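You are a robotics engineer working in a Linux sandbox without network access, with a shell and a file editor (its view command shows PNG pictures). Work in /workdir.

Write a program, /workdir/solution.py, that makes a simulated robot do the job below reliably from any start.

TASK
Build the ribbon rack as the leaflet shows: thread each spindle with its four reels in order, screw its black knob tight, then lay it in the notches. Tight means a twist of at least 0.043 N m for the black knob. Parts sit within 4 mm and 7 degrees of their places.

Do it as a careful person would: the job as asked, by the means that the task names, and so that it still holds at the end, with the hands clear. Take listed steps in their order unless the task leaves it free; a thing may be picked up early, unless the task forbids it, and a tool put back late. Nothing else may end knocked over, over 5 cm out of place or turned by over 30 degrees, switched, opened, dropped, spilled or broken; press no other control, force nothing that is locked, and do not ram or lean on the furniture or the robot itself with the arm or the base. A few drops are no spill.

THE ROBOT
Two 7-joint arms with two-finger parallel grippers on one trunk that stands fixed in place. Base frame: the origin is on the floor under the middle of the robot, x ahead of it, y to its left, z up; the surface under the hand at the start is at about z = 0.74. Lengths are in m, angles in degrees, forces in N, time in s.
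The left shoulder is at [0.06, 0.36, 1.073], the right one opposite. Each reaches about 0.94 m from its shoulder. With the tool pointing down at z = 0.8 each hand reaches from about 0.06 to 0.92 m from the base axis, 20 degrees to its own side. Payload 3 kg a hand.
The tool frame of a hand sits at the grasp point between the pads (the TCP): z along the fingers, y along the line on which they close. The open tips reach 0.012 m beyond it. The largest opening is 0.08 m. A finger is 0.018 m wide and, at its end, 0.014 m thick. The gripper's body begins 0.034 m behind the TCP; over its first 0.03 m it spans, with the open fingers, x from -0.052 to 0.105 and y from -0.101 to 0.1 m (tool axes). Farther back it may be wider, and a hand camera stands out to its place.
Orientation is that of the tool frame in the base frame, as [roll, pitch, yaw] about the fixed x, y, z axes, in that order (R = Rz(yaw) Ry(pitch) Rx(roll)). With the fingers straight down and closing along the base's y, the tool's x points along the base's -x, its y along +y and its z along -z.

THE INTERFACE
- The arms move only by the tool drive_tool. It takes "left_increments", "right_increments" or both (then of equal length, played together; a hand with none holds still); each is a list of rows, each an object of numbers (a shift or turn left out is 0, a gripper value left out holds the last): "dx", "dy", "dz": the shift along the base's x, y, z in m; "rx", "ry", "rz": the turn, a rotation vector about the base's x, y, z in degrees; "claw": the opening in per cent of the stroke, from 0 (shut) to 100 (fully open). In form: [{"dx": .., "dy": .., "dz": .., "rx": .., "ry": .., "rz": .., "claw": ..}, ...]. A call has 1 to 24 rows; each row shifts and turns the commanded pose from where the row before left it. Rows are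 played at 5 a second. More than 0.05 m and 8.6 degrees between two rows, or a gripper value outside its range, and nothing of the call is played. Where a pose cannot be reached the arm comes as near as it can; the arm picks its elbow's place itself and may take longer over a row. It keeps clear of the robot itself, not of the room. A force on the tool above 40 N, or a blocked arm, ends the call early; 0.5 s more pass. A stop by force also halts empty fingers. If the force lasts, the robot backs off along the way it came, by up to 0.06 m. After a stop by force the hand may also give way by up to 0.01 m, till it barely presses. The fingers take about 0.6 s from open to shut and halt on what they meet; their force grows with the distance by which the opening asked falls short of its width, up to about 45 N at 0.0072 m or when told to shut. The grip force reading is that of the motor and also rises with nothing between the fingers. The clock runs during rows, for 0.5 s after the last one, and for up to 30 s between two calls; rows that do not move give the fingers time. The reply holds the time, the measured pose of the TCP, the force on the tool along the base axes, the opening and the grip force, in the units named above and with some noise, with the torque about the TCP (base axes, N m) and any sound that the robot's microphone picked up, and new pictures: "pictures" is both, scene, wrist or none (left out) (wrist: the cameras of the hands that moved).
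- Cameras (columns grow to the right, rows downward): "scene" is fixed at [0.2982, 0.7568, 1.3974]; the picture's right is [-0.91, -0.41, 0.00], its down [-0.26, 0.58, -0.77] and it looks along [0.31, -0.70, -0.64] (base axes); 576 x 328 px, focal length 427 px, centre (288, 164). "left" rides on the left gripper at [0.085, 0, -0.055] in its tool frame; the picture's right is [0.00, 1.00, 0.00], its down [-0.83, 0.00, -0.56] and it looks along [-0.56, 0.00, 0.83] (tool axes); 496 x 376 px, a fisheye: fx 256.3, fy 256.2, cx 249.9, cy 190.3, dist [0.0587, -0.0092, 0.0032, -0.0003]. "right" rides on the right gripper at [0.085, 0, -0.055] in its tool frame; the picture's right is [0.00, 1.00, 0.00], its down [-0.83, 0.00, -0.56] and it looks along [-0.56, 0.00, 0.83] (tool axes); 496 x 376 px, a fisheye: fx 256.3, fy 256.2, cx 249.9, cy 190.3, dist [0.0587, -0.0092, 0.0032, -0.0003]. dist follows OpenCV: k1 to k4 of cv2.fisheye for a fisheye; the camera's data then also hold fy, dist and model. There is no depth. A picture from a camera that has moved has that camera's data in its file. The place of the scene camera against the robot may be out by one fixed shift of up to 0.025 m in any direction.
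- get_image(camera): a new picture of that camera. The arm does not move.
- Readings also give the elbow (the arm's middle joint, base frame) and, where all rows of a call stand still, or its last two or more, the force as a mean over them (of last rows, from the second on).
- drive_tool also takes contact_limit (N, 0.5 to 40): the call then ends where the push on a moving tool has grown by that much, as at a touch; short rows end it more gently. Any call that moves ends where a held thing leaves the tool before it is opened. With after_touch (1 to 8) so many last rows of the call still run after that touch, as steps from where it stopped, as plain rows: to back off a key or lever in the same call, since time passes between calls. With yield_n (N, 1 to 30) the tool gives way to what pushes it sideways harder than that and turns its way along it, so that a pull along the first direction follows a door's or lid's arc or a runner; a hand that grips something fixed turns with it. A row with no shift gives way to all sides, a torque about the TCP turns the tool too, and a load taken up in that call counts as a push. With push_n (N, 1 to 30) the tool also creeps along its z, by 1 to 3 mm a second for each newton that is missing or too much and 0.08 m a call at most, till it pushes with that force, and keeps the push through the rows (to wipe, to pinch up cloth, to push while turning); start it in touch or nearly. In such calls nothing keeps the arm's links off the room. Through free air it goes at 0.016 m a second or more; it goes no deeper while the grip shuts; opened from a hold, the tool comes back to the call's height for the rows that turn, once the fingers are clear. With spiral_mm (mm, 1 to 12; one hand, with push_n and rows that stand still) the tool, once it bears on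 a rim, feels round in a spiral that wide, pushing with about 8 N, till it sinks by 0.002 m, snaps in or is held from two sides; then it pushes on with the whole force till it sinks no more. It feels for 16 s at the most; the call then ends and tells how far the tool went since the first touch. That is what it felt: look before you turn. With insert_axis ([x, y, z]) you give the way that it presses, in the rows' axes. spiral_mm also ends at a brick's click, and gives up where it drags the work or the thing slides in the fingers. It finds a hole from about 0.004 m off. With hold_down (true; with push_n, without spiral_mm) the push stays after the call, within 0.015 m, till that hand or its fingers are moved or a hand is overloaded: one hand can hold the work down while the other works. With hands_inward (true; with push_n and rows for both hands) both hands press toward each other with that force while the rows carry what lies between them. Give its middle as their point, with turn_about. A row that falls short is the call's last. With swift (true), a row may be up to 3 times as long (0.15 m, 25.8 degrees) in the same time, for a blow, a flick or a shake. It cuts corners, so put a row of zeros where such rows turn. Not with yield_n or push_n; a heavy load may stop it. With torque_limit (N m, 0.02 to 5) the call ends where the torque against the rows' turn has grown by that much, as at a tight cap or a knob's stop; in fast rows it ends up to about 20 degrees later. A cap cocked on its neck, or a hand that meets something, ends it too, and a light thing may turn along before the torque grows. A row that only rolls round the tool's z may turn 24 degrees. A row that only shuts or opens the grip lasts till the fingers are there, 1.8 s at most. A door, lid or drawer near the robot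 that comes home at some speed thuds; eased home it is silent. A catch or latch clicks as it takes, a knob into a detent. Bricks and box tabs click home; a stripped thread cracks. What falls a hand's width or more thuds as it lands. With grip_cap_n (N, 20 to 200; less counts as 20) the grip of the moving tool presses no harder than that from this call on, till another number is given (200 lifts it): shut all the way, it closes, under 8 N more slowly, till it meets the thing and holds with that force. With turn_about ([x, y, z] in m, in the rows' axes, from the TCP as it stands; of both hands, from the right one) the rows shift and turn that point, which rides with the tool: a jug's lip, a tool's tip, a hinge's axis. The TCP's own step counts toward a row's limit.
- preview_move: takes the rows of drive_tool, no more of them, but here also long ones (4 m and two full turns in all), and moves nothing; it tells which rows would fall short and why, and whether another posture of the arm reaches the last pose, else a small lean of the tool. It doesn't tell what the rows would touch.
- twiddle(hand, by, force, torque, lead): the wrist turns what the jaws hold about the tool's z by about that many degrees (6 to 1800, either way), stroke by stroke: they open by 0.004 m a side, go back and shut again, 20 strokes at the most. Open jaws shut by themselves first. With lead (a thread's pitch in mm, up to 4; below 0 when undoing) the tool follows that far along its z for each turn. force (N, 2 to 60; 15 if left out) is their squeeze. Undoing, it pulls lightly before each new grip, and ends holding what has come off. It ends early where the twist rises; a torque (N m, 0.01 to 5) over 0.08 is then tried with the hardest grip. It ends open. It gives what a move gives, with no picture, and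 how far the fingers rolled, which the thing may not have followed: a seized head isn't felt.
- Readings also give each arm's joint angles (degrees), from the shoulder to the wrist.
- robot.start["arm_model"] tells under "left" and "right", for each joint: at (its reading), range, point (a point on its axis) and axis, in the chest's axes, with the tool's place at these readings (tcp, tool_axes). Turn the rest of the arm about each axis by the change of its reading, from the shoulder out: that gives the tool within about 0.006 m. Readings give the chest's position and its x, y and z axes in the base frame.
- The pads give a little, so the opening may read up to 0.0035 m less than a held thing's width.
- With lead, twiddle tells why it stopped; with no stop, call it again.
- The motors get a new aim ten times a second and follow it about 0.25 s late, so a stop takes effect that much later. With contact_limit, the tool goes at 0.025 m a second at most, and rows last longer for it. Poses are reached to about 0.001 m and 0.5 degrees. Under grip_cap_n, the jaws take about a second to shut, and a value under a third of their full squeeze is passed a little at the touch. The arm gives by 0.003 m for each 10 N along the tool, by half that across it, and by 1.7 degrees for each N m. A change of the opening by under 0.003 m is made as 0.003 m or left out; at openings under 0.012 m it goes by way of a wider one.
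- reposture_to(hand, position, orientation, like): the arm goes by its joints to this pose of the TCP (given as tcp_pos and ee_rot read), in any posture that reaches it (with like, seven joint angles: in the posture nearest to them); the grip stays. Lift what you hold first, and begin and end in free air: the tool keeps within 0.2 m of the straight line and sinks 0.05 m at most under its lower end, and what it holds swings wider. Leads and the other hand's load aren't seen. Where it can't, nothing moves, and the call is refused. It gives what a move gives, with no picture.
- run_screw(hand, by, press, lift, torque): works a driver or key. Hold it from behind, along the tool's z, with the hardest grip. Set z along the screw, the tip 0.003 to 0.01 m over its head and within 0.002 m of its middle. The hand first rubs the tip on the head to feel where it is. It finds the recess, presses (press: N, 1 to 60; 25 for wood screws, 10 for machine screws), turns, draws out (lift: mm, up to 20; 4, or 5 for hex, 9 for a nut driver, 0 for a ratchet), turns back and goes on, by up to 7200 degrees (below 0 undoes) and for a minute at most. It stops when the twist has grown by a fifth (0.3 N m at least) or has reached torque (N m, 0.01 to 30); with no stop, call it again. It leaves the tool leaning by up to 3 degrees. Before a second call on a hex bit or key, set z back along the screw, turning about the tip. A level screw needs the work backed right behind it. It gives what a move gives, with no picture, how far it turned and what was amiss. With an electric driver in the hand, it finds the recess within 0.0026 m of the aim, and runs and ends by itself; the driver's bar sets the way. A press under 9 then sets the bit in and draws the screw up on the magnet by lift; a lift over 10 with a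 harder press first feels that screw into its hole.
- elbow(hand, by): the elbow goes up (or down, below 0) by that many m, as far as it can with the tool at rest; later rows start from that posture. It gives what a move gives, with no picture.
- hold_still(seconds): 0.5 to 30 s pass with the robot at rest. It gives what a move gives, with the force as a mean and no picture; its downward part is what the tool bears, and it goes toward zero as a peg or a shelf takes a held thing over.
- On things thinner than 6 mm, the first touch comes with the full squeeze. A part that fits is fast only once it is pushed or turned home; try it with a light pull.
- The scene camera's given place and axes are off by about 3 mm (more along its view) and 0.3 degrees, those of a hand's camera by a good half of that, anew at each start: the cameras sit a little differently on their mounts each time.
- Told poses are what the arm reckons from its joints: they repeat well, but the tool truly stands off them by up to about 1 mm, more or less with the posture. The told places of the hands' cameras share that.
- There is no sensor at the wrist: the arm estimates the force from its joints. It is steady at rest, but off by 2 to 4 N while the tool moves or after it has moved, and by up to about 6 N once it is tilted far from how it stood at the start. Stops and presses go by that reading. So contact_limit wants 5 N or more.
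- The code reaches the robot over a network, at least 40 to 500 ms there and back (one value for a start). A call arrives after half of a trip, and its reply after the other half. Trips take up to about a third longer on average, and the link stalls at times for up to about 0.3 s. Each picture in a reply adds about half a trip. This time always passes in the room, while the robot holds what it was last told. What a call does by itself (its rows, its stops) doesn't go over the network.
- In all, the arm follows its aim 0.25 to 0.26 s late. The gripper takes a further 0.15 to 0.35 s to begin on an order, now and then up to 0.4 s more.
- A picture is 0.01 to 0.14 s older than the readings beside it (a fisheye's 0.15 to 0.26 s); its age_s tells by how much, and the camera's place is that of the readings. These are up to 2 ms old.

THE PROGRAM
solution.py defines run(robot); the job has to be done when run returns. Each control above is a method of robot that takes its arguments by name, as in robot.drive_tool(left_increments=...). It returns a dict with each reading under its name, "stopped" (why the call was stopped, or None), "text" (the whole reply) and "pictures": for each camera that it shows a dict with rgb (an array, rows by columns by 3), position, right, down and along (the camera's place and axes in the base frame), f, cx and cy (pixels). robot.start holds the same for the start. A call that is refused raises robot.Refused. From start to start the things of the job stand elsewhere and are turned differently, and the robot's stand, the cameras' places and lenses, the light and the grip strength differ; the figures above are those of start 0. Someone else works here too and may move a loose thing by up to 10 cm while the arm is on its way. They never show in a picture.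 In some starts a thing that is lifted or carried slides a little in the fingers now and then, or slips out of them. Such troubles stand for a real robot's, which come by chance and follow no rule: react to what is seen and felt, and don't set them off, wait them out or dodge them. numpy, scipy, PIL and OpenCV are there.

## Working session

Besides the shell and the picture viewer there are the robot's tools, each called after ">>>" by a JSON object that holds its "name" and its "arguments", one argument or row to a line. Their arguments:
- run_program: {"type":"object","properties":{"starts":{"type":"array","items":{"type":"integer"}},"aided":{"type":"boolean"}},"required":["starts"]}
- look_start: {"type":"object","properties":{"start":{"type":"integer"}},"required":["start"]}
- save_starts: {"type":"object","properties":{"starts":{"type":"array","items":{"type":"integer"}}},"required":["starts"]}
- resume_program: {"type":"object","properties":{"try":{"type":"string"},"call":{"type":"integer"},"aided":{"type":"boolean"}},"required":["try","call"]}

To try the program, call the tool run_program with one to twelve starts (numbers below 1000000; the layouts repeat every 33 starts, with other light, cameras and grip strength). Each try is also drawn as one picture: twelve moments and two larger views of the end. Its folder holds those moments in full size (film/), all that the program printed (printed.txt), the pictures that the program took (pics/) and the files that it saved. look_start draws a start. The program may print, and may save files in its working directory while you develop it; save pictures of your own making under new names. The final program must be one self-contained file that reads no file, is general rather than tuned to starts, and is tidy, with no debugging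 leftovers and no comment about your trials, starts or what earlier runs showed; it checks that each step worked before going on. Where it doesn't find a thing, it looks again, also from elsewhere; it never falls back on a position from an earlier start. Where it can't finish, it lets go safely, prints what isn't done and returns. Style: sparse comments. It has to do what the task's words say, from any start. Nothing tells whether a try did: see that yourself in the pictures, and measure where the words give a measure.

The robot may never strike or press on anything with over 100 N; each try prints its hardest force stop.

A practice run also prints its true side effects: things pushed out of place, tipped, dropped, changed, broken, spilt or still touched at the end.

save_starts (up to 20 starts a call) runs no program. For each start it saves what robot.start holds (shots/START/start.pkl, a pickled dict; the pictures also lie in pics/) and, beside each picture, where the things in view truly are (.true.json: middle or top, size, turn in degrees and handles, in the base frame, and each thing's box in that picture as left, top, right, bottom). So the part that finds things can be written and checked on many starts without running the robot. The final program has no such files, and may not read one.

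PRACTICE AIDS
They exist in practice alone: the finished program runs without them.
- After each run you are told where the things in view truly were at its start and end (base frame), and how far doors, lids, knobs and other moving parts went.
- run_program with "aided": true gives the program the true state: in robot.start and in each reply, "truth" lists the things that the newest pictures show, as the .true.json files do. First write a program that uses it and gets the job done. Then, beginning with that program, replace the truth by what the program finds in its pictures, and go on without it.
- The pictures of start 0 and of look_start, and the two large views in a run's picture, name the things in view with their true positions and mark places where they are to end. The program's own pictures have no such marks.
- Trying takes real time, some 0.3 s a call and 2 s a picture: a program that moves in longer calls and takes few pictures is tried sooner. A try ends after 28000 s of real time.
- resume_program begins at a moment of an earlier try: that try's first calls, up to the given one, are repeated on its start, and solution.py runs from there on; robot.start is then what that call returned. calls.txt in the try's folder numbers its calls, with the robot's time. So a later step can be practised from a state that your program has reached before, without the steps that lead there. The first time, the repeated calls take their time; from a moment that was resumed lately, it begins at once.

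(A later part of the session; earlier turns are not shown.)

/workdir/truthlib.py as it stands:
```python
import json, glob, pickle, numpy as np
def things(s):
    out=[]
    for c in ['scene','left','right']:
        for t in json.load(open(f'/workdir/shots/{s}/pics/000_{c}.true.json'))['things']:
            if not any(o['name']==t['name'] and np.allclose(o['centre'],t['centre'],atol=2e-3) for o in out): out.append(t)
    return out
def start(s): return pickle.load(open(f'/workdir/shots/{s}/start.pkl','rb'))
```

```bash
cd /workdir; python3 -c "
from truthlib import *
import collections
R=collections.defaultdict(list)
for s in range(33):
    T=things(s); d=start(s)
    b=[t for t in T if t['name']=='rack base'][0]
    ch=[t for t in T if 'notched' in t['name']]
    print(s,len(T),b['centre'],b['yaw'],[(t['centre'][:2],t['yaw']) for t in ch],d['left_tcp_pos'],d['left_ee_rot'],d['right_tcp_pos'],d['right_ee_rot'])
    for t in T: R[t['name']].append(t['centre']+t['size'])
for k,v in R.items(): print(k,len(v),np.min(v,0),np.max(v,0))
for s in (0,5,10,15): print(start(s)['chest position'],start(s)['chest axes'])
"; python3 -c "import matplotlib; print(matplotlib.__version__)"; pip list 2>/dev/null
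```

```text
0 16 [0.616, 0.216, 0.747] 8.0 [([0.749, 0.45], -95.0), ([0.744, 0.397], -95.0)] [0.6303, 0.2862, 1.0844] [-179.9, 0.0, 180.0] [0.5142, -0.1937, 1.0087] [180.0, 0.0, 180.0]
1 15 [0.571, 0.125, 0.747] -174.0 [([0.793, 0.291], -90.0), ([0.793, 0.237], -90.0)] [0.4552, 0.2544, 1.0457] [-180.0, 0.0, -179.9] [0.5757, -0.2562, 1.0424] [-180.0, 0.0, -179.9]
2 16 [0.614, 0.074, 0.747] 101.0 [([0.731, 0.319], -89.0), ([0.733, 0.265], -89.0)] [0.5142, 0.2128, 1.073] [180.0, 0.0, 179.9] [0.5246, -0.2464, 1.0171] [-180.0, 0.0, -180.0]
3 15 [0.583, 0.185, 0.747] -5.0 [([0.781, 0.296], -87.0), ([0.784, 0.242], -87.0)] [0.4338, 0.7508, 0.9809] [180.0, 0.0, -180.0] [0.5789, -0.1828, 1.0145] [-180.0, -0.1, 179.9]
4 16 [0.667, 0.163, 0.747] -81.0 [([0.676, 0.375], -111.0), ([0.657, 0.325], -111.0)] [0.4826, 0.223, 1.0131] [180.0, 0.0, -179.9] [0.5916, -0.2691, 1.0209] [-180.0, 0.0, 180.0]
5 16 [0.633, -0.002, 0.747] 175.0 [([0.617, 0.207], -66.0), ([0.639, 0.158], -66.0)] [0.6412, 0.1887, 1.0875] [180.0, 0.0, -179.9] [0.4559, -0.3284, 1.0085] [-180.0, 0.0, -180.0]
6 16 [0.68, -0.01, 0.747] -90.0 [([0.753, 0.206], -112.0), ([0.733, 0.156], -112.0)] [0.5219, 0.1911, 1.0563] [-180.0, 0.0, 180.0] [0.5687, -0.2435, 1.0667] [-180.0, 0.1, -179.9]
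7 16 [0.661, 0.198, 0.747] 70.0 [([0.686, 0.415], -99.0), ([0.677, 0.362], -99.0)] [0.5237, 0.3298, 1.0244] [-180.0, 0.0, -179.9] [0.6115, -0.1691, 1.011] [-180.0, 0.0, 180.0]
8 16 [0.68, 0.09, 0.747] -90.0 [([0.755, 0.302], -90.0), ([0.755, 0.248], -90.0)] [0.6236, 0.2334, 1.0106] [180.0, 0.0, 180.0] [0.6533, -0.2208, 1.0346] [-180.0, 0.0, -180.0]
9 16 [0.73, 0.14, 0.747] -90.0 [([0.796, 0.331], -94.0), ([0.792, 0.277], -94.0)] [0.5221, 0.228, 0.9966] [180.0, 0.0, -179.9] [0.5536, -0.1885, 0.9828] [-180.0, 0.0, -179.9]
10 16 [0.675, 0.191, 0.747] -85.0 [([0.761, 0.415], -117.0), ([0.737, 0.367], -117.0)] [0.5198, 0.2432, 1.0154] [-180.0, -0.1, -180.0] [0.572, -0.1434, 0.9979] [180.0, 0.0, -179.9]
11 16 [0.698, 0.11, 0.747] -89.0 [([0.768, 0.296], -90.0), ([0.769, 0.242], -90.0)] [0.5825, 0.2821, 1.0429] [-180.0, 0.0, 180.0] [0.6173, -0.227, 1.0864] [-180.0, 0.0, 180.0]
12 16 [0.683, 0.098, 0.747] -95.0 [([0.732, 0.296], -104.0), ([0.719, 0.243], -104.0)] [0.4716, 0.2481, 0.985] [-180.0, -0.1, -180.0] [0.6211, -0.2235, 1.0603] [-180.0, 0.0, 180.0]
13 16 [0.659, 0.104, 0.747] 85.0 [([0.695, 0.323], -96.0), ([0.69, 0.269], -96.0)] [0.4767, 0.2879, 1.0063] [-180.0, 0.0, -180.0] [0.5649, -0.1558, 1.0804] [-179.9, 0.0, 180.0]
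14 16 [0.662, 0.21, 0.747] -80.0 [([0.749, 0.454], -85.0), ([0.754, 0.4], -85.0)] [0.5037, 0.2881, 1.038] [-180.0, -0.1, -179.9] [0.5974, -0.1534, 0.9779] [-179.9, -0.1, -179.9]
15 16 [0.67, 0.065, 0.747] -95.0 [([0.75, 0.263], -91.0), ([0.748, 0.209], -91.0)] [0.5228, 0.1298, 1.0026] [180.0, 0.0, 179.9] [0.5419, -0.2681, 1.0687] [-180.0, 0.0, -180.0]
16 16 [0.689, 0.118, 0.747] -69.0 [([0.838, 0.337], -100.0), ([0.829, 0.284], -100.0)] [0.5956, 0.2646, 1.0462] [180.0, 0.0, -180.0] [0.5933, -0.1985, 0.9984] [-180.0, -0.1, 179.9]
17 16 [0.657, 0.024, 0.747] -90.0 [([0.691, 0.217], -98.0), ([0.683, 0.164], -98.0)] [0.5922, 0.248, 1.0675] [180.0, 0.0, -179.9] [0.4686, -0.3082, 1.02] [180.0, 0.1, -179.9]
18 16 [0.736, -0.004, 0.747] -83.0 [([0.691, 0.194], -104.0), ([0.678, 0.142], -104.0)] [0.5664, 0.1788, 0.984] [180.0, 0.1, 180.0] [0.4834, -0.2821, 0.9811] [180.0, -0.1, -179.9]
19 16 [0.773, 0.073, 0.747] 11.0 [([0.729, 0.357], -95.0), ([0.724, 0.303], -95.0)] [0.5894, 0.2061, 1.0092] [-180.0, 0.0, 180.0] [0.4913, -0.1984, 1.0716] [179.9, 0.0, 179.9]
20 16 [0.68, 0.19, 0.747] -90.0 [([0.749, 0.427], -51.0), ([0.783, 0.385], -51.0)] [0.4713, 0.385, 0.9977] [-180.0, 0.0, -180.0] [0.6653, -0.0259, 1.0646] [179.9, 0.0, -180.0]
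21 16 [0.687, 0.11, 0.747] -91.0 [([0.787, 0.319], -82.0), ([0.795, 0.265], -82.0)] [0.5407, 0.2007, 1.0859] [180.0, 0.0, -180.0] [0.6287, -0.2992, 1.0257] [-180.0, 0.0, 180.0]
22 16 [0.68, -0.01, 0.747] -90.0 [([0.66, 0.196], -106.0), ([0.646, 0.144], -106.0)] [0.5869, 0.1981, 1.0203] [-180.0, 0.0, -179.9] [0.527, -0.2925, 1.0407] [180.0, 0.0, -180.0]
23 16 [0.8, -0.004, 0.747] 115.0 [([0.831, 0.237], -90.0), ([0.831, 0.183], -90.0)] [0.6234, 0.1989, 1.0709] [-179.9, 0.0, -179.9] [0.5479, -0.2546, 1.0071] [-180.0, -0.1, -180.0]
24 16 [0.641, -0.014, 0.747] 176.0 [([0.776, 0.196], -103.0), ([0.764, 0.143], -103.0)] [0.6346, 0.219, 1.0628] [180.0, 0.0, -180.0] [0.5692, -0.2499, 1.0822] [-180.0, 0.0, -180.0]
25 16 [0.686, 0.166, 0.747] -86.0 [([0.759, 0.36], -91.0), ([0.759, 0.306], -91.0)] [0.5914, 0.327, 1.0307] [180.0, 0.0, 180.0] [0.5381, -0.1329, 1.04] [180.0, -0.1, 179.9]
26 16 [0.662, 0.095, 0.747] 169.0 [([0.764, 0.335], -93.0), ([0.761, 0.281], -93.0)] [0.5713, 0.2821, 0.9985] [-180.0, -0.1, -179.8] [0.6302, -0.2167, 1.0127] [-180.0, 0.0, 180.0]
27 16 [0.68, 0.202, 0.747] 11.0 [([0.763, 0.424], -74.0), ([0.777, 0.372], -74.0)] [0.5992, 0.3288, 1.0039] [180.0, 0.0, -180.0] [0.5966, -0.1995, 1.079] [-179.9, -0.1, -179.7]
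28 16 [0.631, 0.044, 0.747] 169.0 [([0.665, 0.256], -112.0), ([0.645, 0.206], -112.0)] [0.5096, 0.2573, 0.9828] [-180.0, 0.0, 180.0] [0.4983, -0.2689, 1.0271] [180.0, 0.1, -179.8]
29 16 [0.672, 0.094, 0.747] 120.0 [([0.776, 0.325], -123.0), ([0.747, 0.28], -123.0)] [0.6017, 0.2617, 0.9926] [-180.0, -0.1, 180.0] [0.5474, -0.1748, 1.0734] [180.0, 0.0, -179.9]
30 16 [0.584, 0.088, 0.747] 3.0 [([0.76, 0.215], -81.0), ([0.768, 0.161], -81.0)] [0.5247, 0.2531, 1.0582] [-180.0, 0.0, -180.0] [0.6295, -0.1876, 1.0281] [180.0, 0.0, -180.0]
31 16 [0.73, 0.04, 0.747] -90.0 [([0.75, 0.264], -69.0), ([0.77, 0.214], -69.0)] [0.5855, 0.2396, 1.086] [-180.0, 0.0, -179.9] [0.5248, -0.1598, 1.0699] [-180.0, 0.0, -179.9]
32 16 [0.623, -0.01, 0.747] -89.0 [([0.762, 0.214], -72.0), ([0.778, 0.162], -72.0)] [0.5569, 0.1977, 0.9943] [180.0, 0.0, -179.9] [0.4745, -0.2289, 1.0242] [180.0, 0.0, -180.0]
rack base 33 [ 0.571 -0.014  0.747  0.17   0.164  0.014] [0.8   0.216 0.747 0.17  0.164 0.014]
notched cheek 66 [0.617 0.142 0.783 0.009 0.12  0.07 ] [0.838 0.454 0.783 0.009 0.12  0.07 ]
wooden spindle 66 [ 0.482 -0.151  0.807  0.036  0.036  0.134] [0.863 0.54  0.807 0.036 0.036 0.134]
red ribbon reel 33 [ 0.508 -0.38   0.752  0.05   0.05   0.024] [0.866 0.217 0.752 0.05  0.05  0.024]
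orange ribbon reel 33 [ 0.491 -0.443  0.752  0.05   0.05   0.024] [0.857 0.007 0.752 0.05  0.05  0.024]
yellow ribbon reel 33 [ 0.499 -0.38   0.752  0.05   0.05   0.024] [0.865 0.188 0.752 0.05  0.05  0.024]
green ribbon reel 33 [ 0.502 -0.448  0.752  0.05   0.05   0.024] [0.878 0.247 0.752 0.05  0.05  0.024]
teal ribbon reel 33 [ 0.51  -0.413  0.752  0.05   0.05   0.024] [0.882 0.196 0.752 0.05  0.05  0.024]
blue ribbon reel 33 [ 0.504 -0.455  0.752  0.05   0.05   0.024] [0.858 0.371 0.752 0.05  0.05  0.024]
purple ribbon reel 33 [ 0.514 -0.354  0.752  0.05   0.05   0.024] [0.915 0.17  0.752 0.05  0.05  0.024]
pink ribbon reel 33 [ 0.513 -0.336  0.752  0.05   0.05   0.024] [0.863 0.203 0.752 0.05  0.05  0.024]
black knob 66 [ 0.491 -0.164  0.755  0.03   0.03   0.031] [0.901 0.531 0.755 0.03  0.03  0.031]
cheek block 31 [0.628 0.168 0.748 0.1   0.11  0.016] [0.833 0.427 0.748 0.1   0.11  0.016]
[-0.0, 0.0, 1.0728] [[1.0, 0.0004, 0.0], [-0.0004, 1.0, 0.0], [0.0, 0.0, 1.0]]
[-0.0001, 0.0002, 1.073] [[1.0, 0.0004, 0.0], [-0.0004, 1.0, 0.0], [0.0, 0.0, 1.0]]
[0.0, -0.0001, 1.073] [[1.0, 0.0004, 0.0], [-0.0004, 1.0, 0.0], [0.0, 0.0, 1.0]]
[0.0001, -0.0002, 1.0731] [[1.0, 0.0004, 0.0], [-0.0004, 1.0, 0.0], [0.0, 0.0, 1.0]]Traceback (most recent call last):
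  File "<string>", line 1, in <module>
    import matplotlib; print(matplotlib.__version__)
    ^^^^^^^^^^^^^^^^^
ModuleNotFoundError: No module named 'matplotlib'
```

```bash
cd /workdir; cat > layouts.py <<'E'
from truthlib import *
import cv2
from PIL import Image
COL=dict(red=(200,0,0),orange=(255,120,0),yellow=(230,210,0),green=(0,160,0),teal=(0,160,160),blue=(0,60,220),purple=(120,30,200),pink=(255,130,190))
def draw(T,label,S=420):
    im=np.full((int(.6*S),int(1.15*S),3),230,np.uint8)
    P=lambda x,y:(int((0.6-y)*S),int((1.0-x)*S))
    for y in np.arange(-.5,.6,.1): cv2.line(im,P(.4,y),P(1,y),(150,150,150) if abs(y)<.01 else (210,210,210),1)
    for x in np.arange(.4,1,.1): cv2.line(im,P(x,-.55),P(x,.6),(210,210,210),1)
    for t in T:
        x,y,_=t['centre']; n=t['name']
        if 'reel' in n: cv2.circle(im,P(x,y),int(.025*S),COL[n.split()[0]],-1)
        elif 'knob' in n: cv2.circle(im,P(x,y),int(.015*S),(0,0,0),-1)
        elif 'spindle' in n: cv2.circle(im,P(x,y),int(.018*S),(190,150,90),-1); cv2.circle(im,P(x,y),2,(0,0,0),-1)
        else:
            a=np.radians(t['yaw']); u=np.array([np.cos(a),np.sin(a)]); v=np.array([-u[1],u[0]]); w,h=t['size'][0]/2,t['size'][1]/2
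            c=np.array([x,y]); pts=np.array([P(*(c+i*w*u+j*h*v)) for i,j in((1,1),(1,-1),(-1,-1),(-1,1))])
            cv2.polylines(im,[pts],True,(90,50,20),1)
            if 'base' in n: cv2.line(im,tuple(map(int,pts[1])),tuple(map(int,pts[2])),(220,180,0),3)
    cv2.putText(im,label,(3,15),0,.5,(0,0,0),1); cv2.rectangle(im,(0,0),(im.shape[1]-1,im.shape[0]-1),(0,0,0),1)
    return im
if __name__=='__main__':
    ims=[draw(things(s),str(s)) for s in range(33)]
    ims+= [ims[0]*0]*3
    Image.fromarray(np.vstack([np.hstack(ims[i*4:i*4+4]) for i in range(5)])).save('v/lay0.png')
    Image.fromarray(np.vstack([np.hstack(ims[i*4:i*4+4]) for i in range(5,9)])).save('v/lay1.png')
E
python3 layouts.py
```

```text
(no output)
```

View /workdir/v/lay0.png

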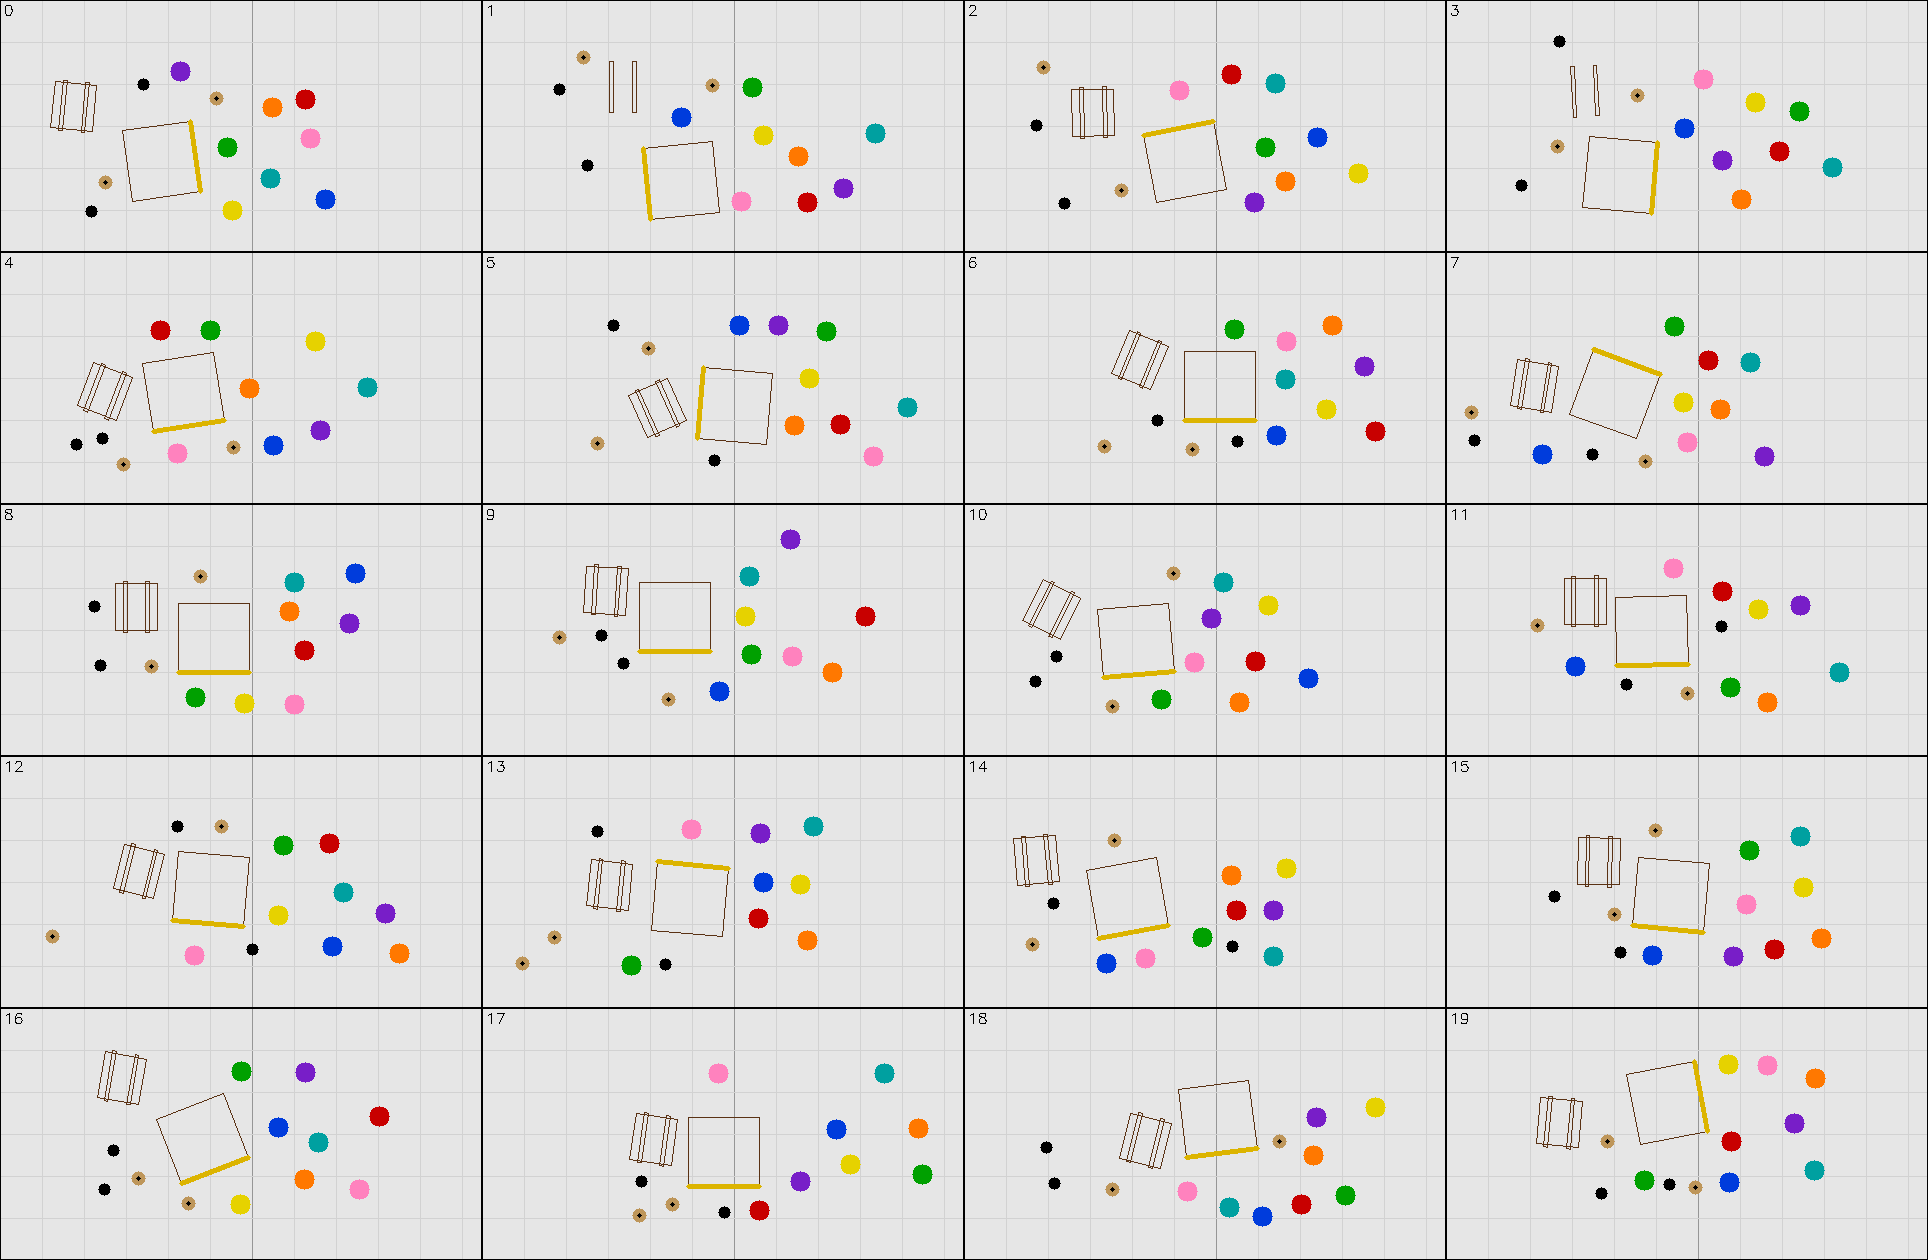

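View /workdir/v/lay1.png

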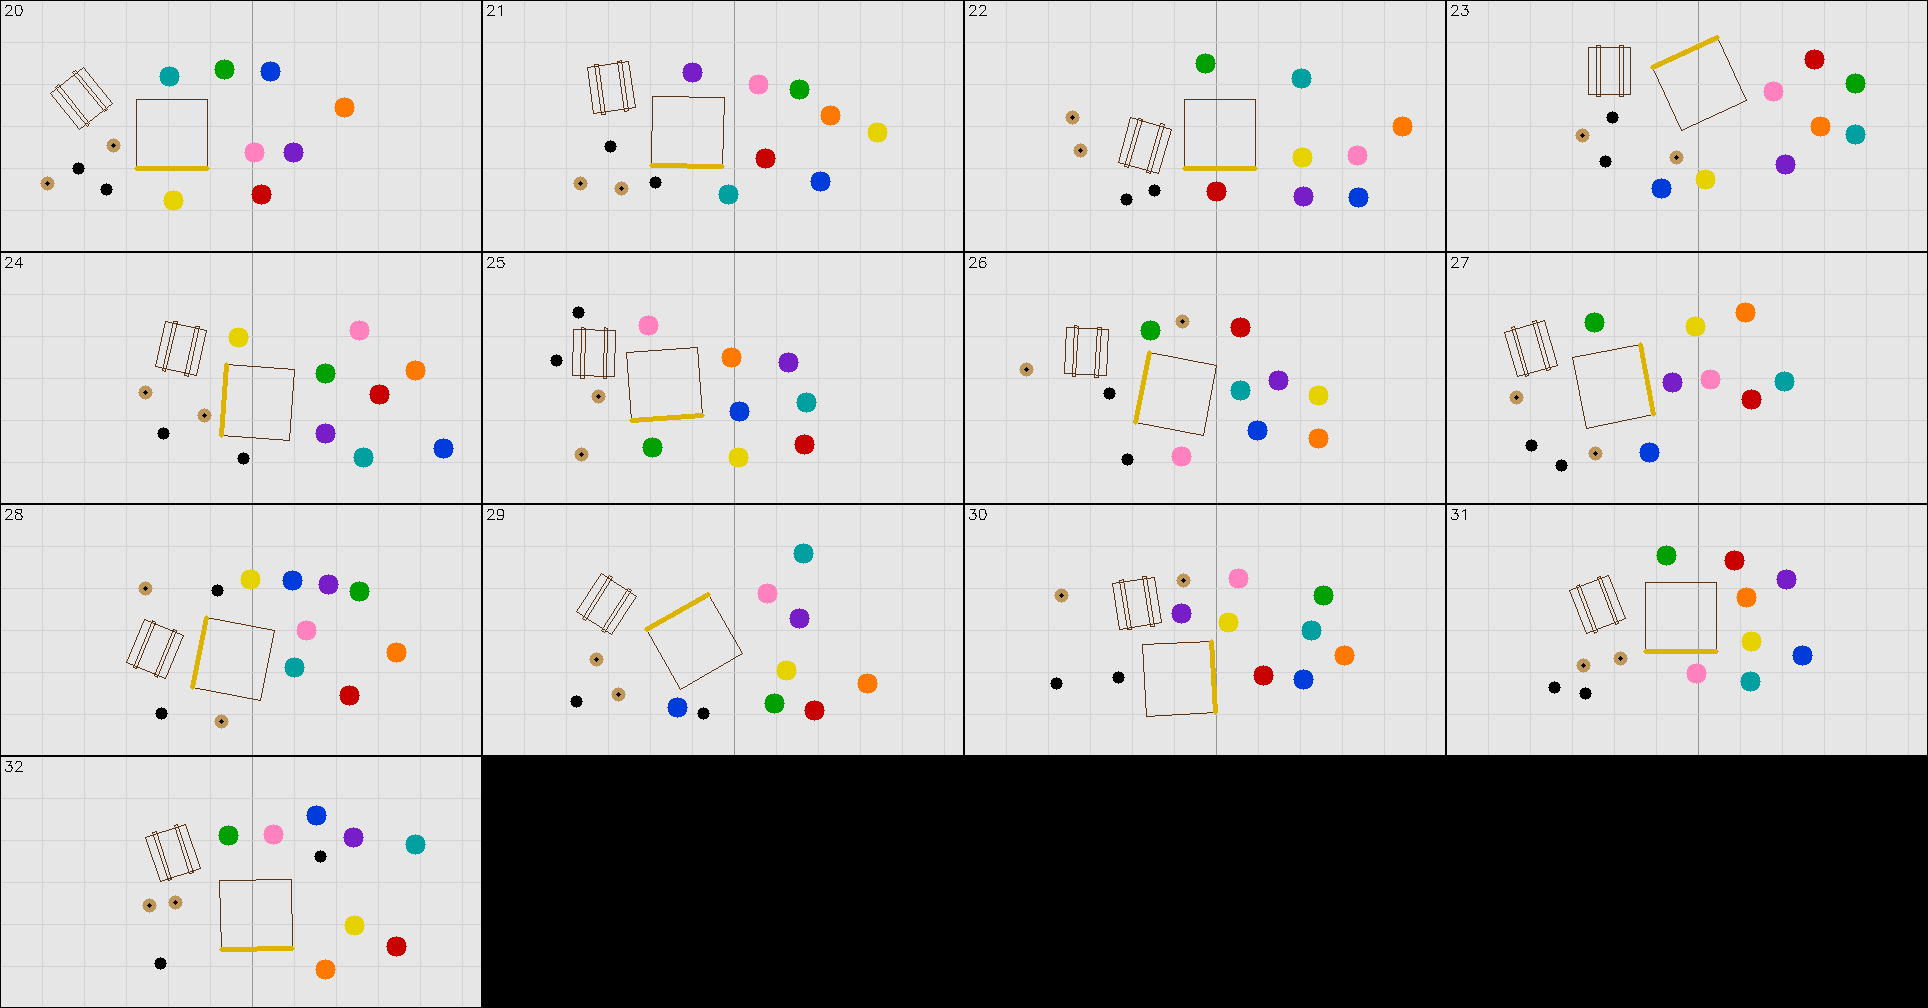

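```bash
cd /workdir; cat > cam.py <<'E'
import numpy as np, cv2, json
from PIL import Image
def load(path):
    d=json.load(open(path[:-4]+'.json')); d={k:(np.array(v) if isinstance(v,list) else v) for k,v in d.items()}
    d['rgb']=np.array(Image.open(path).convert('RGB')); return d
def axes(p): return np.array([p['right'],p['down'],p['along']],float)
def proj(p,X):
    X=np.asarray(X,float); q=(X-p['position'])@axes(p).T
    if 'dist' not in p: return np.stack([p['cx']+p['f']*q[...,0]/q[...,2],p['cy']+p['f']*q[...,1]/q[...,2]],-1)
    r=np.hypot(q[...,0],q[...,1])+1e-12; t=np.arctan2(r,q[...,2]); k=p['dist']; t2=t*t
    s=t*(1+t2*(k[0]+t2*(k[1]+t2*(k[2]+t2*k[3]))))/r
    return np.stack([p['cx']+p['f']*s*q[...,0],p['cy']+p['fy']*s*q[...,1]],-1)
def ray(p,uv):
    uv=np.asarray(uv,float); x=(uv[...,0]-p['cx'])/p['f']; y=(uv[...,1]-p['cy'])/p.get('fy',p['f'])
    if 'dist' not in p: q=np.stack([x,y,np.ones_like(x)],-1)
    else:
        r=np.hypot(x,y)+1e-12; t=r.copy(); k=p['dist']
        for _ in range(12): t2=t*t; t=r/(1+t2*(k[0]+t2*(k[1]+t2*(k[2]+t2*k[3]))))
        q=np.stack([np.sin(t)*x/r,np.sin(t)*y/r,np.cos(t)],-1)
    q=q@axes(p); return q/np.linalg.norm(q,axis=-1,keepdims=True)
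def onz(p,uv,z):
    d=ray(p,uv); return p['position']+d*((z-p['position'][2])/d[...,2])[...,None]
def tri(ps,uvs):
    A=0;b=0
    for p,uv in zip(ps,uvs):
        d=ray(p,uv); M=np.eye(3)-np.outer(d,d); A=A+M; b=b+M@p['position']
    return np.linalg.solve(A,b)
def plane(p,o,u,v,w,h,res):
    a,b=np.meshgrid((np.arange(int(w/res))+.5)*res-w/2,(np.arange(int(h/res))+.5)*res-h/2)
    X=np.asarray(o)+a[...,None]*np.asarray(u,float)+b[...,None]*np.asarray(v,float)
    m=proj(p,X).astype(np.float32); return cv2.remap(p['rgb'],m[...,0],m[...,1],cv2.INTER_CUBIC)
E
python3 -c "
from cam import *
from truthlib import *
p=start(0)['pictures']['scene']
a=onz(p,np.array([373,580])/3,0.74); b=onz(p,np.array([677,312])/3,0.74); print(a,b)
print(onz(p,np.array([190,512])/3,0.74))
u=(b-a)/np.linalg.norm(b-a)
d=ray(p,np.array([97,222])/3); t=((a-p['position'])@u)/(d@u); print(p['position']+t*d)
for uv in ([1203,226],[820,980],[830,150],[0,548]): print(onz(p,np.array(uv)/3,0.74))
"

```

```text
[0.91384196 0.2736535  0.74      ] [ 0.89977943 -0.14516108  0.74      ]
[1.09864295 0.27093892 0.74      ]
[1.0664377  0.2685298  0.99901211]
[ 0.47265105 -0.52743292  0.74      ]
[0.47239119 0.42634697 0.74      ]
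[ 0.91958092 -0.53514543  0.74      ]
[1.19832792 0.36191742 0.74      ]
```

```bash
cd /workdir; cat > exlib.py <<'E'
import numpy as np, pickle
from scipy.spatial.transform import Rotation as Rot
DOWN=np.diag([-1.,1,-1])
def rz(a): return Rot.from_euler('z',a,degrees=True).as_matrix()
def ry(a): return Rot.from_euler('y',a,degrees=True).as_matrix()
def rx(a): return Rot.from_euler('x',a,degrees=True).as_matrix()
class Bot:
    def __init__(s,robot): s.r=robot; s.last=robot.start; s.n=0
    def pose(s,h): return np.array(s.last[h+'_tcp_pos']),Rot.from_euler('xyz',s.last[h+'_ee_rot'],degrees=True).as_matrix()
    def show(s,h,tag=''):
        l=s.last; print(tag,h,'t',l['time'],l[h+'_tcp_pos'],l[h+'_ee_rot'],'F',l[h+'_force'],'T',l[h+'_ft_torque'],'w',l[h+'_gripper_width'],l[h+'_grasp_force'],'J',l[h+'_joint angles'],l['stopped'])
    def move(s,h,p=None,R=None,claw=None,step=.045,turn=8,still=0,**kw):
        p0,R0=s.pose(h); p=p0 if p is None else np.array(p,float); R=R0 if R is None else R
        w=Rot.from_matrix(R@R0.T).as_rotvec(degrees=True); d=p-p0
        n=max(1,int(np.ceil(max(np.linalg.norm(d)/step,np.linalg.norm(w)/turn))))
        row=dict(zip(('dx','dy','dz','rx','ry','rz'),map(float,np.r_[d,w]/n)))
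        if claw is not None: row['claw']=claw
        rows=[row]*n+[{'dx':0.}]*still
        while rows:
            s.last=s.r.drive_tool(**{h+'_increments':rows[:24]},**kw); rows=rows[24:]
            if s.last['stopped']: print(s.last['text']); break
        return s.last
    def grip(s,h,w,**kw):
        s.last=s.r.drive_tool(**{h+'_increments':[{'claw':w/.08*100}]},**kw); return s.last
    def pic(s,c):
        r=s.r.get_image(camera=c); return r['pictures'][c]
E
cat > ex1.py <<'E'
def run(robot):
    b=Bot(robot); h='left'
    n=np.array([np.cos(np.radians(30)),0,-.5]); up=np.array([.5,0,np.cos(np.radians(30))])
    R=ry(-26)@DOWN
    o=np.array([.907,.065,.74])
    for v in (.21,.09):
        for y in ((.135,0,-.135) if v>.15 else (-.135,0,.135)):
            c=o+up*(v+.03)+[0,y,0]-n*.165
            p=c-R@[.085,0,-.055]
            b.move(h,p,R,still=2); b.show(h,str(p)); b.pic(h)
    print(b.last['text'])
    b.move(h,[.6,.3,1.05],DOWN)
    b.pic('scene')
E
cat exlib.py ex1.py > solution.py
```

```text
(no output)
```

>>> {"name": "run_program", "arguments": {
  "starts": [0],
  "aided": true
}}

```text
start 0: the program ran to its end; ended at 13 s after 14 calls; force stops 0; side effects: none; picture: runs/003_start0/film.png
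truly, at the start (base frame, m): rack base middle [0.616, 0.216, 0.747], turned 8.0 degrees; notched cheek middle [0.749, 0.45, 0.783], turned -95.0 degrees; notched cheek middle [0.744, 0.397, 0.783], turned -95.0 degrees; wooden spindle middle [0.766, 0.084, 0.807], turned 10.0 degrees; red ribbon reel middle [0.762, -0.127, 0.752], turned -57.0 degrees; orange ribbon reel middle [0.743, -0.049, 0.752], turned 87.0 degrees; yellow ribbon reel middle [0.499, 0.046, 0.752], turned -175.0 degrees; green ribbon reel middle [0.648, 0.059, 0.752], turned 41.0 degrees; wooden spindle middle [0.566, 0.35, 0.807], turned 152.0 degrees; teal ribbon reel middle [0.574, -0.043, 0.752], turned 148.0 degrees; blue ribbon reel middle [0.526, -0.175, 0.752], turned 7.0 degrees; purple ribbon reel middle [0.829, 0.17, 0.752], turned -45.0 degrees; pink ribbon reel middle [0.671, -0.14, 0.752], turned -145.0 degrees; black knob middle [0.799, 0.258, 0.755], turned -168.0 degrees; black knob middle [0.497, 0.381, 0.755], turned -86.0 degrees; cheek block middle [0.747, 0.424, 0.748], turned -95.0 degrees
truly, at the end (base frame, m): rack base middle [0.616, 0.216, 0.747], turned 8.0 degrees; notched cheek middle [0.749, 0.45, 0.783], turned -95.0 degrees; notched cheek middle [0.744, 0.397, 0.783], turned -95.0 degrees; wooden spindle middle [0.766, 0.084, 0.807], turned 10.0 degrees; red ribbon reel middle [0.762, -0.127, 0.752], turned -57.0 degrees; orange ribbon reel middle [0.743, -0.049, 0.752], turned 87.0 degrees; yellow ribbon reel middle [0.499, 0.046, 0.752], turned -175.0 degrees; green ribbon reel middle [0.648, 0.059, 0.752], turned 41.0 degrees; wooden spindle middle [0.566, 0.35, 0.807], turned 152.0 degrees; teal ribbon reel middle [0.574, -0.043, 0.752], turned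 148.0 degrees; blue ribbon reel middle [0.526, -0.175, 0.752], turned 7.0 degrees; purple ribbon reel middle [0.829, 0.17, 0.752], turned -45.0 degrees; pink ribbon reel middle [0.671, -0.14, 0.752], turned -145.0 degrees; black knob middle [0.799, 0.258, 0.755], turned -168.0 degrees; black knob middle [0.497, 0.381, 0.755], turned -86.0 degrees; cheek block middle [0.747, 0.424, 0.748], turned -95.0 degrees
[0.98461372 0.2        1.01817397] left t 2.6 [0.9111, 0.2172, 1.0315] [-179.9, 20.7, 180.0] F [0.1, 0.9, -0.1] T [-0.07, -0.06, 0.04] w 0.0799 0.1 J [9.6, 63.6, 1.7, 30.6, -5.5, 65.5, 11.5] None
[0.98461372 0.065      1.01817397] left t 3.7 [0.9117, 0.2152, 1.0312] [-179.9, 20.8, -179.9] F [0.6, 0.8, -0.5] T [-0.08, -0.07, 0.05] w 0.0799 0.1 J [9.9, 65.1, 1.5, 27.8, -5.3, 66.7, 11.6] None
[ 0.98461372 -0.07        1.01817397] left t 4.7 [0.9113, 0.2131, 1.0315] [-179.9, 20.8, 180.0] F [0.9, 1.5, -0.2] T [-0.09, 0.12, -0.03] w 0.0799 0.0 J [10.1, 65.2, 1.4, 27.7, -5.3, 66.7, 11.7] None
[ 0.92461372 -0.07        0.91425092] left t 5.8 [0.9106, 0.1933, 1.0217] [179.9, 21.3, -180.0] F [0.1, 0.4, -0.5] T [0.03, 0.03, 0.09] w 0.0799 0.1 J [11.7, 66.2, 0.9, 27.3, -5.8, 65.7, 13.3] None
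[0.92461372 0.065      0.91425092] left t 6.9 [0.9111, 0.1696, 1.0018] [180.0, 22.4, -180.0] F [-0.9, 0.0, -1.1] T [-0.02, -0.18, -0.06] w 0.0799 0.0 J [13.8, 67.0, -1.0, 29.2, -4.7, 62.1, 15.1] None
[0.92461372 0.2        0.91425092] left t 8.8 [0.9244, 0.1999, 0.9138] [-179.7, 26.0, -179.9] F [-0.2, 0.8, -0.4] T [0.01, -0.1, 0.1] w 0.0799 0.0 J [13.7, 66.5, -5.6, 44.9, -0.2, 43.3, 12.7] None
time: 8.8
left_tcp_pos: [0.9244, 0.1999, 0.9138]
left_ee_rot: [-179.7, 26.0, -179.9]
left_force: [-0.2, 0.8, -0.4]
left_mean force: [-0.21, 0.98, -0.52]
left_ft_torque: [0.01, -0.1, 0.1]
left_gripper_width: 0.0799
left_grasp_force: 0.0
left_joint angles: [13.7, 66.5, -5.6, 44.9, -0.2, 43.3, 12.7]
left_elbow: [0.375, 0.2921, 1.1239]
right_tcp_pos: [0.5142, -0.1939, 1.0088]
right_ee_rot: [180.0, 0.0, 180.0]
right_force: [-1.1, 0.8, 0.2]
right_mean force: [-1.22, 0.61, 0.14]
right_ft_torque: [-0.02, -0.27, 0.01]
right_gripper_width: 0.0799
right_grasp_force: 0.1
right_joint angles: [14.4, -6.5, 5.6, 135.9, 0.8, 50.5, 19.4]
right_elbow: [0.103, -0.3411, 1.3962]
left joints allow a turn about the tool's z of: [230.0, -110.0]
chest position: [0.0001, 0.0, 1.0728]
chest axes: [[1.0, 0.0, -0.0001], [0.0, 1.0, 0.0], [0.0001, 0.0, 1.0]]
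```

```bash
cd /workdir; ls runs/003_start0 runs/003_start0/pics; cat runs/003_start0/calls.txt | cut -c1-250; python3 -c "
from cam import *
import glob
f=sorted(glob.glob('runs/003_start0/pics/*left.png')); print(f)
up=np.array([.5,0,np.cos(np.radians(30))]); o=np.array([.907,.065,.74])+up*.15
ims=[plane(load(x),o,[0,-1,0],-up,.44,.32,.0005) for x in (f[-1],f[-2])]
Image.fromarray(np.hstack(ims)).save('v/a.png')
"
```

```text
runs/003_start0:
calls.txt
film
film.png
pics
printed.txt
solution.py

runs/003_start0/pics:
000_left.json
000_left.png
000_right.json
000_right.png
000_scene.json
000_scene.png
002_left.json
002_left.png
004_left.json
004_left.png
006_left.json
006_left.png
009_left.json
009_left.png
011_left.json
011_left.png
013_left.json
013_left.png
016_scene.json
016_scene.png
1 2.6 s drive_tool
2 2.7 s get_image
3 3.7 s drive_tool
4 3.8 s get_image
5 4.7 s drive_tool
6 4.9 s get_image
7 5.8 s drive_tool
8 6.0 s get_image
9 6.9 s drive_tool
10 7.1 s get_image
11 8.8 s drive_tool
12 9.0 s get_image
13 12.3 s drive_tool
14 12.5 s get_image
['runs/003_start0/pics/000_left.png', 'runs/003_start0/pics/002_left.png', 'runs/003_start0/pics/004_left.png', 'runs/003_start0/pics/006_left.png', 'runs/003_start0/pics/009_left.png', 'runs/003_start0/pics/011_left.png', 'runs/003_start0/pics/013_left.png']
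```

View /workdir/v/a.png

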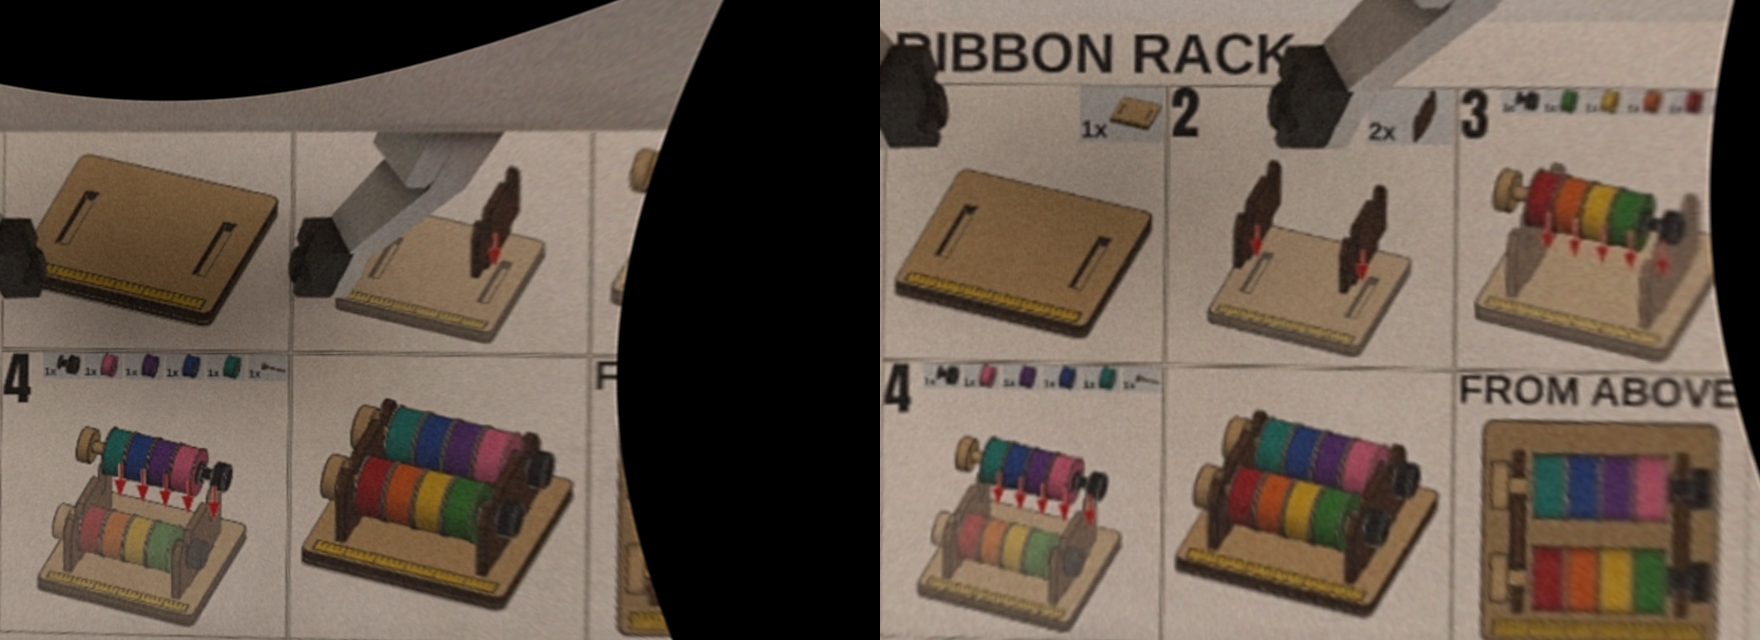

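```bash
cd /workdir; cat > ex2.py <<'E'
CAMP=np.array([.085,0,-.055]); CAMA=np.array([-.56,0,.83])
def look(b,h,tgt,yaw,tilt,dist,zmin=.80):
    R=rz(yaw)@ry(-tilt)@DOWN
    a=R@np.array([-.40,0,.917])
    p=np.array(tgt)-a*dist-R@CAMP
    p0,_=b.pose(h)
    b.move(h,[p0[0],p0[1],max(p0[2],.95)]); b.move(h,[p[0],p[1],max(p[2],.95)],R)
    b.move(h,p,R,still=2); b.show(h,str(p.round(3))); b.pic(h)
def run(robot):
    b=Bot(robot); h='left'
    look(b,h,[.616,.216,.754],0,-23,.22)
    look(b,h,[.747,.424,.79],0,-23,.18)
    look(b,h,[.747,.424,.79],85,25,.17)
    look(b,h,[.747,.424,.79],85,45,.17)
    look(b,h,[.747,.424,.79],-5,25,.17)
    look(b,h,[.566,.35,.87],0,-23,.15)
    look(b,h,[.566,.35,.81],-60,45,.19)
    look(b,h,[.497,.381,.755],-70,20,.13)
    look(b,h,[.497,.381,.755],-70,40,.13)
    b.move(h,b.pose(h)[0]+[0,0,.15]); b.move(h,[.5,.35,1.05],DOWN)
    h='right'
    look(b,h,[.526,-.175,.764],0,-10,.12)
    look(b,h,[.526,-.175,.754],0,30,.13)
E
cat exlib.py ex2.py > solution.py
python3 -c "
from truthlib import *
S=np.array([[.06,.36],[.06,-.36]])
for s in range(33):
    out=[]
    for t in things(s):
        d=np.linalg.norm(S-t['centre'][:2],axis=1).min()
        if d>.785 or 'base' in t['name']: out.append('%s %.3f'%(t['name'].split()[0 if 'reel' in t['name'] else 1],d))
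    print(s,out)
"
```

```text
0 ['base 0.574', 'purple 0.792']
1 ['base 0.562', 'spindle 0.803', 'green 0.798', 'spindle 0.798']
2 ['base 0.623', 'red 0.829']
3 ['base 0.552', 'pink 0.826', 'knob 0.842']
4 ['base 0.638', 'green 0.798']
5 ['base 0.676', 'blue 0.839', 'purple 0.807']
6 ['base 0.712', 'green 0.819']
7 ['base 0.622', 'green 0.821']
8 ['base 0.676', 'spindle 0.803', 'teal 0.797']
9 ['base 0.705', 'teal 0.833', 'purple 0.884']
10 ['base 0.638', 'spindle 0.816', 'teal 0.827']
11 ['base 0.685', 'red 0.791', 'pink 0.842']
12 ['base 0.676', 'spindle 0.824', 'knob 0.792']
13 ['base 0.651', 'teal 0.790', 'purple 0.812', 'pink 0.807']
14 ['base 0.620']
15 ['base 0.678', 'spindle 0.804']
16 ['base 0.674', 'green 0.857', 'purple 0.821']
17 ['base 0.685', 'pink 0.847']
18 ['base 0.764']
19 ['base 0.769', 'yellow 0.855', 'pink 0.826']
20 ['base 0.643', 'green 0.829', 'blue 0.832']
21 ['base 0.675', 'purple 0.810', 'pink 0.797']
22 ['base 0.712', 'green 0.856']
23 ['base 0.821', 'cheek 0.791', 'red 0.803', 'block 0.785']
24 ['base 0.676', 'yellow 0.807']
25 ['base 0.655', 'knob 0.795']
26 ['base 0.658', 'spindle 0.823', 'red 0.818']
27 ['base 0.640', 'orange 0.834', 'yellow 0.842']
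28 ['base 0.653', 'yellow 0.839', 'blue 0.804']
29 ['base 0.667', 'teal 0.845']
30 ['base 0.590', 'spindle 0.810', 'pink 0.821']
31 ['base 0.742', 'red 0.851', 'green 0.867']
32 ['base 0.663', 'green 0.811', 'blue 0.824', 'pink 0.813']
```

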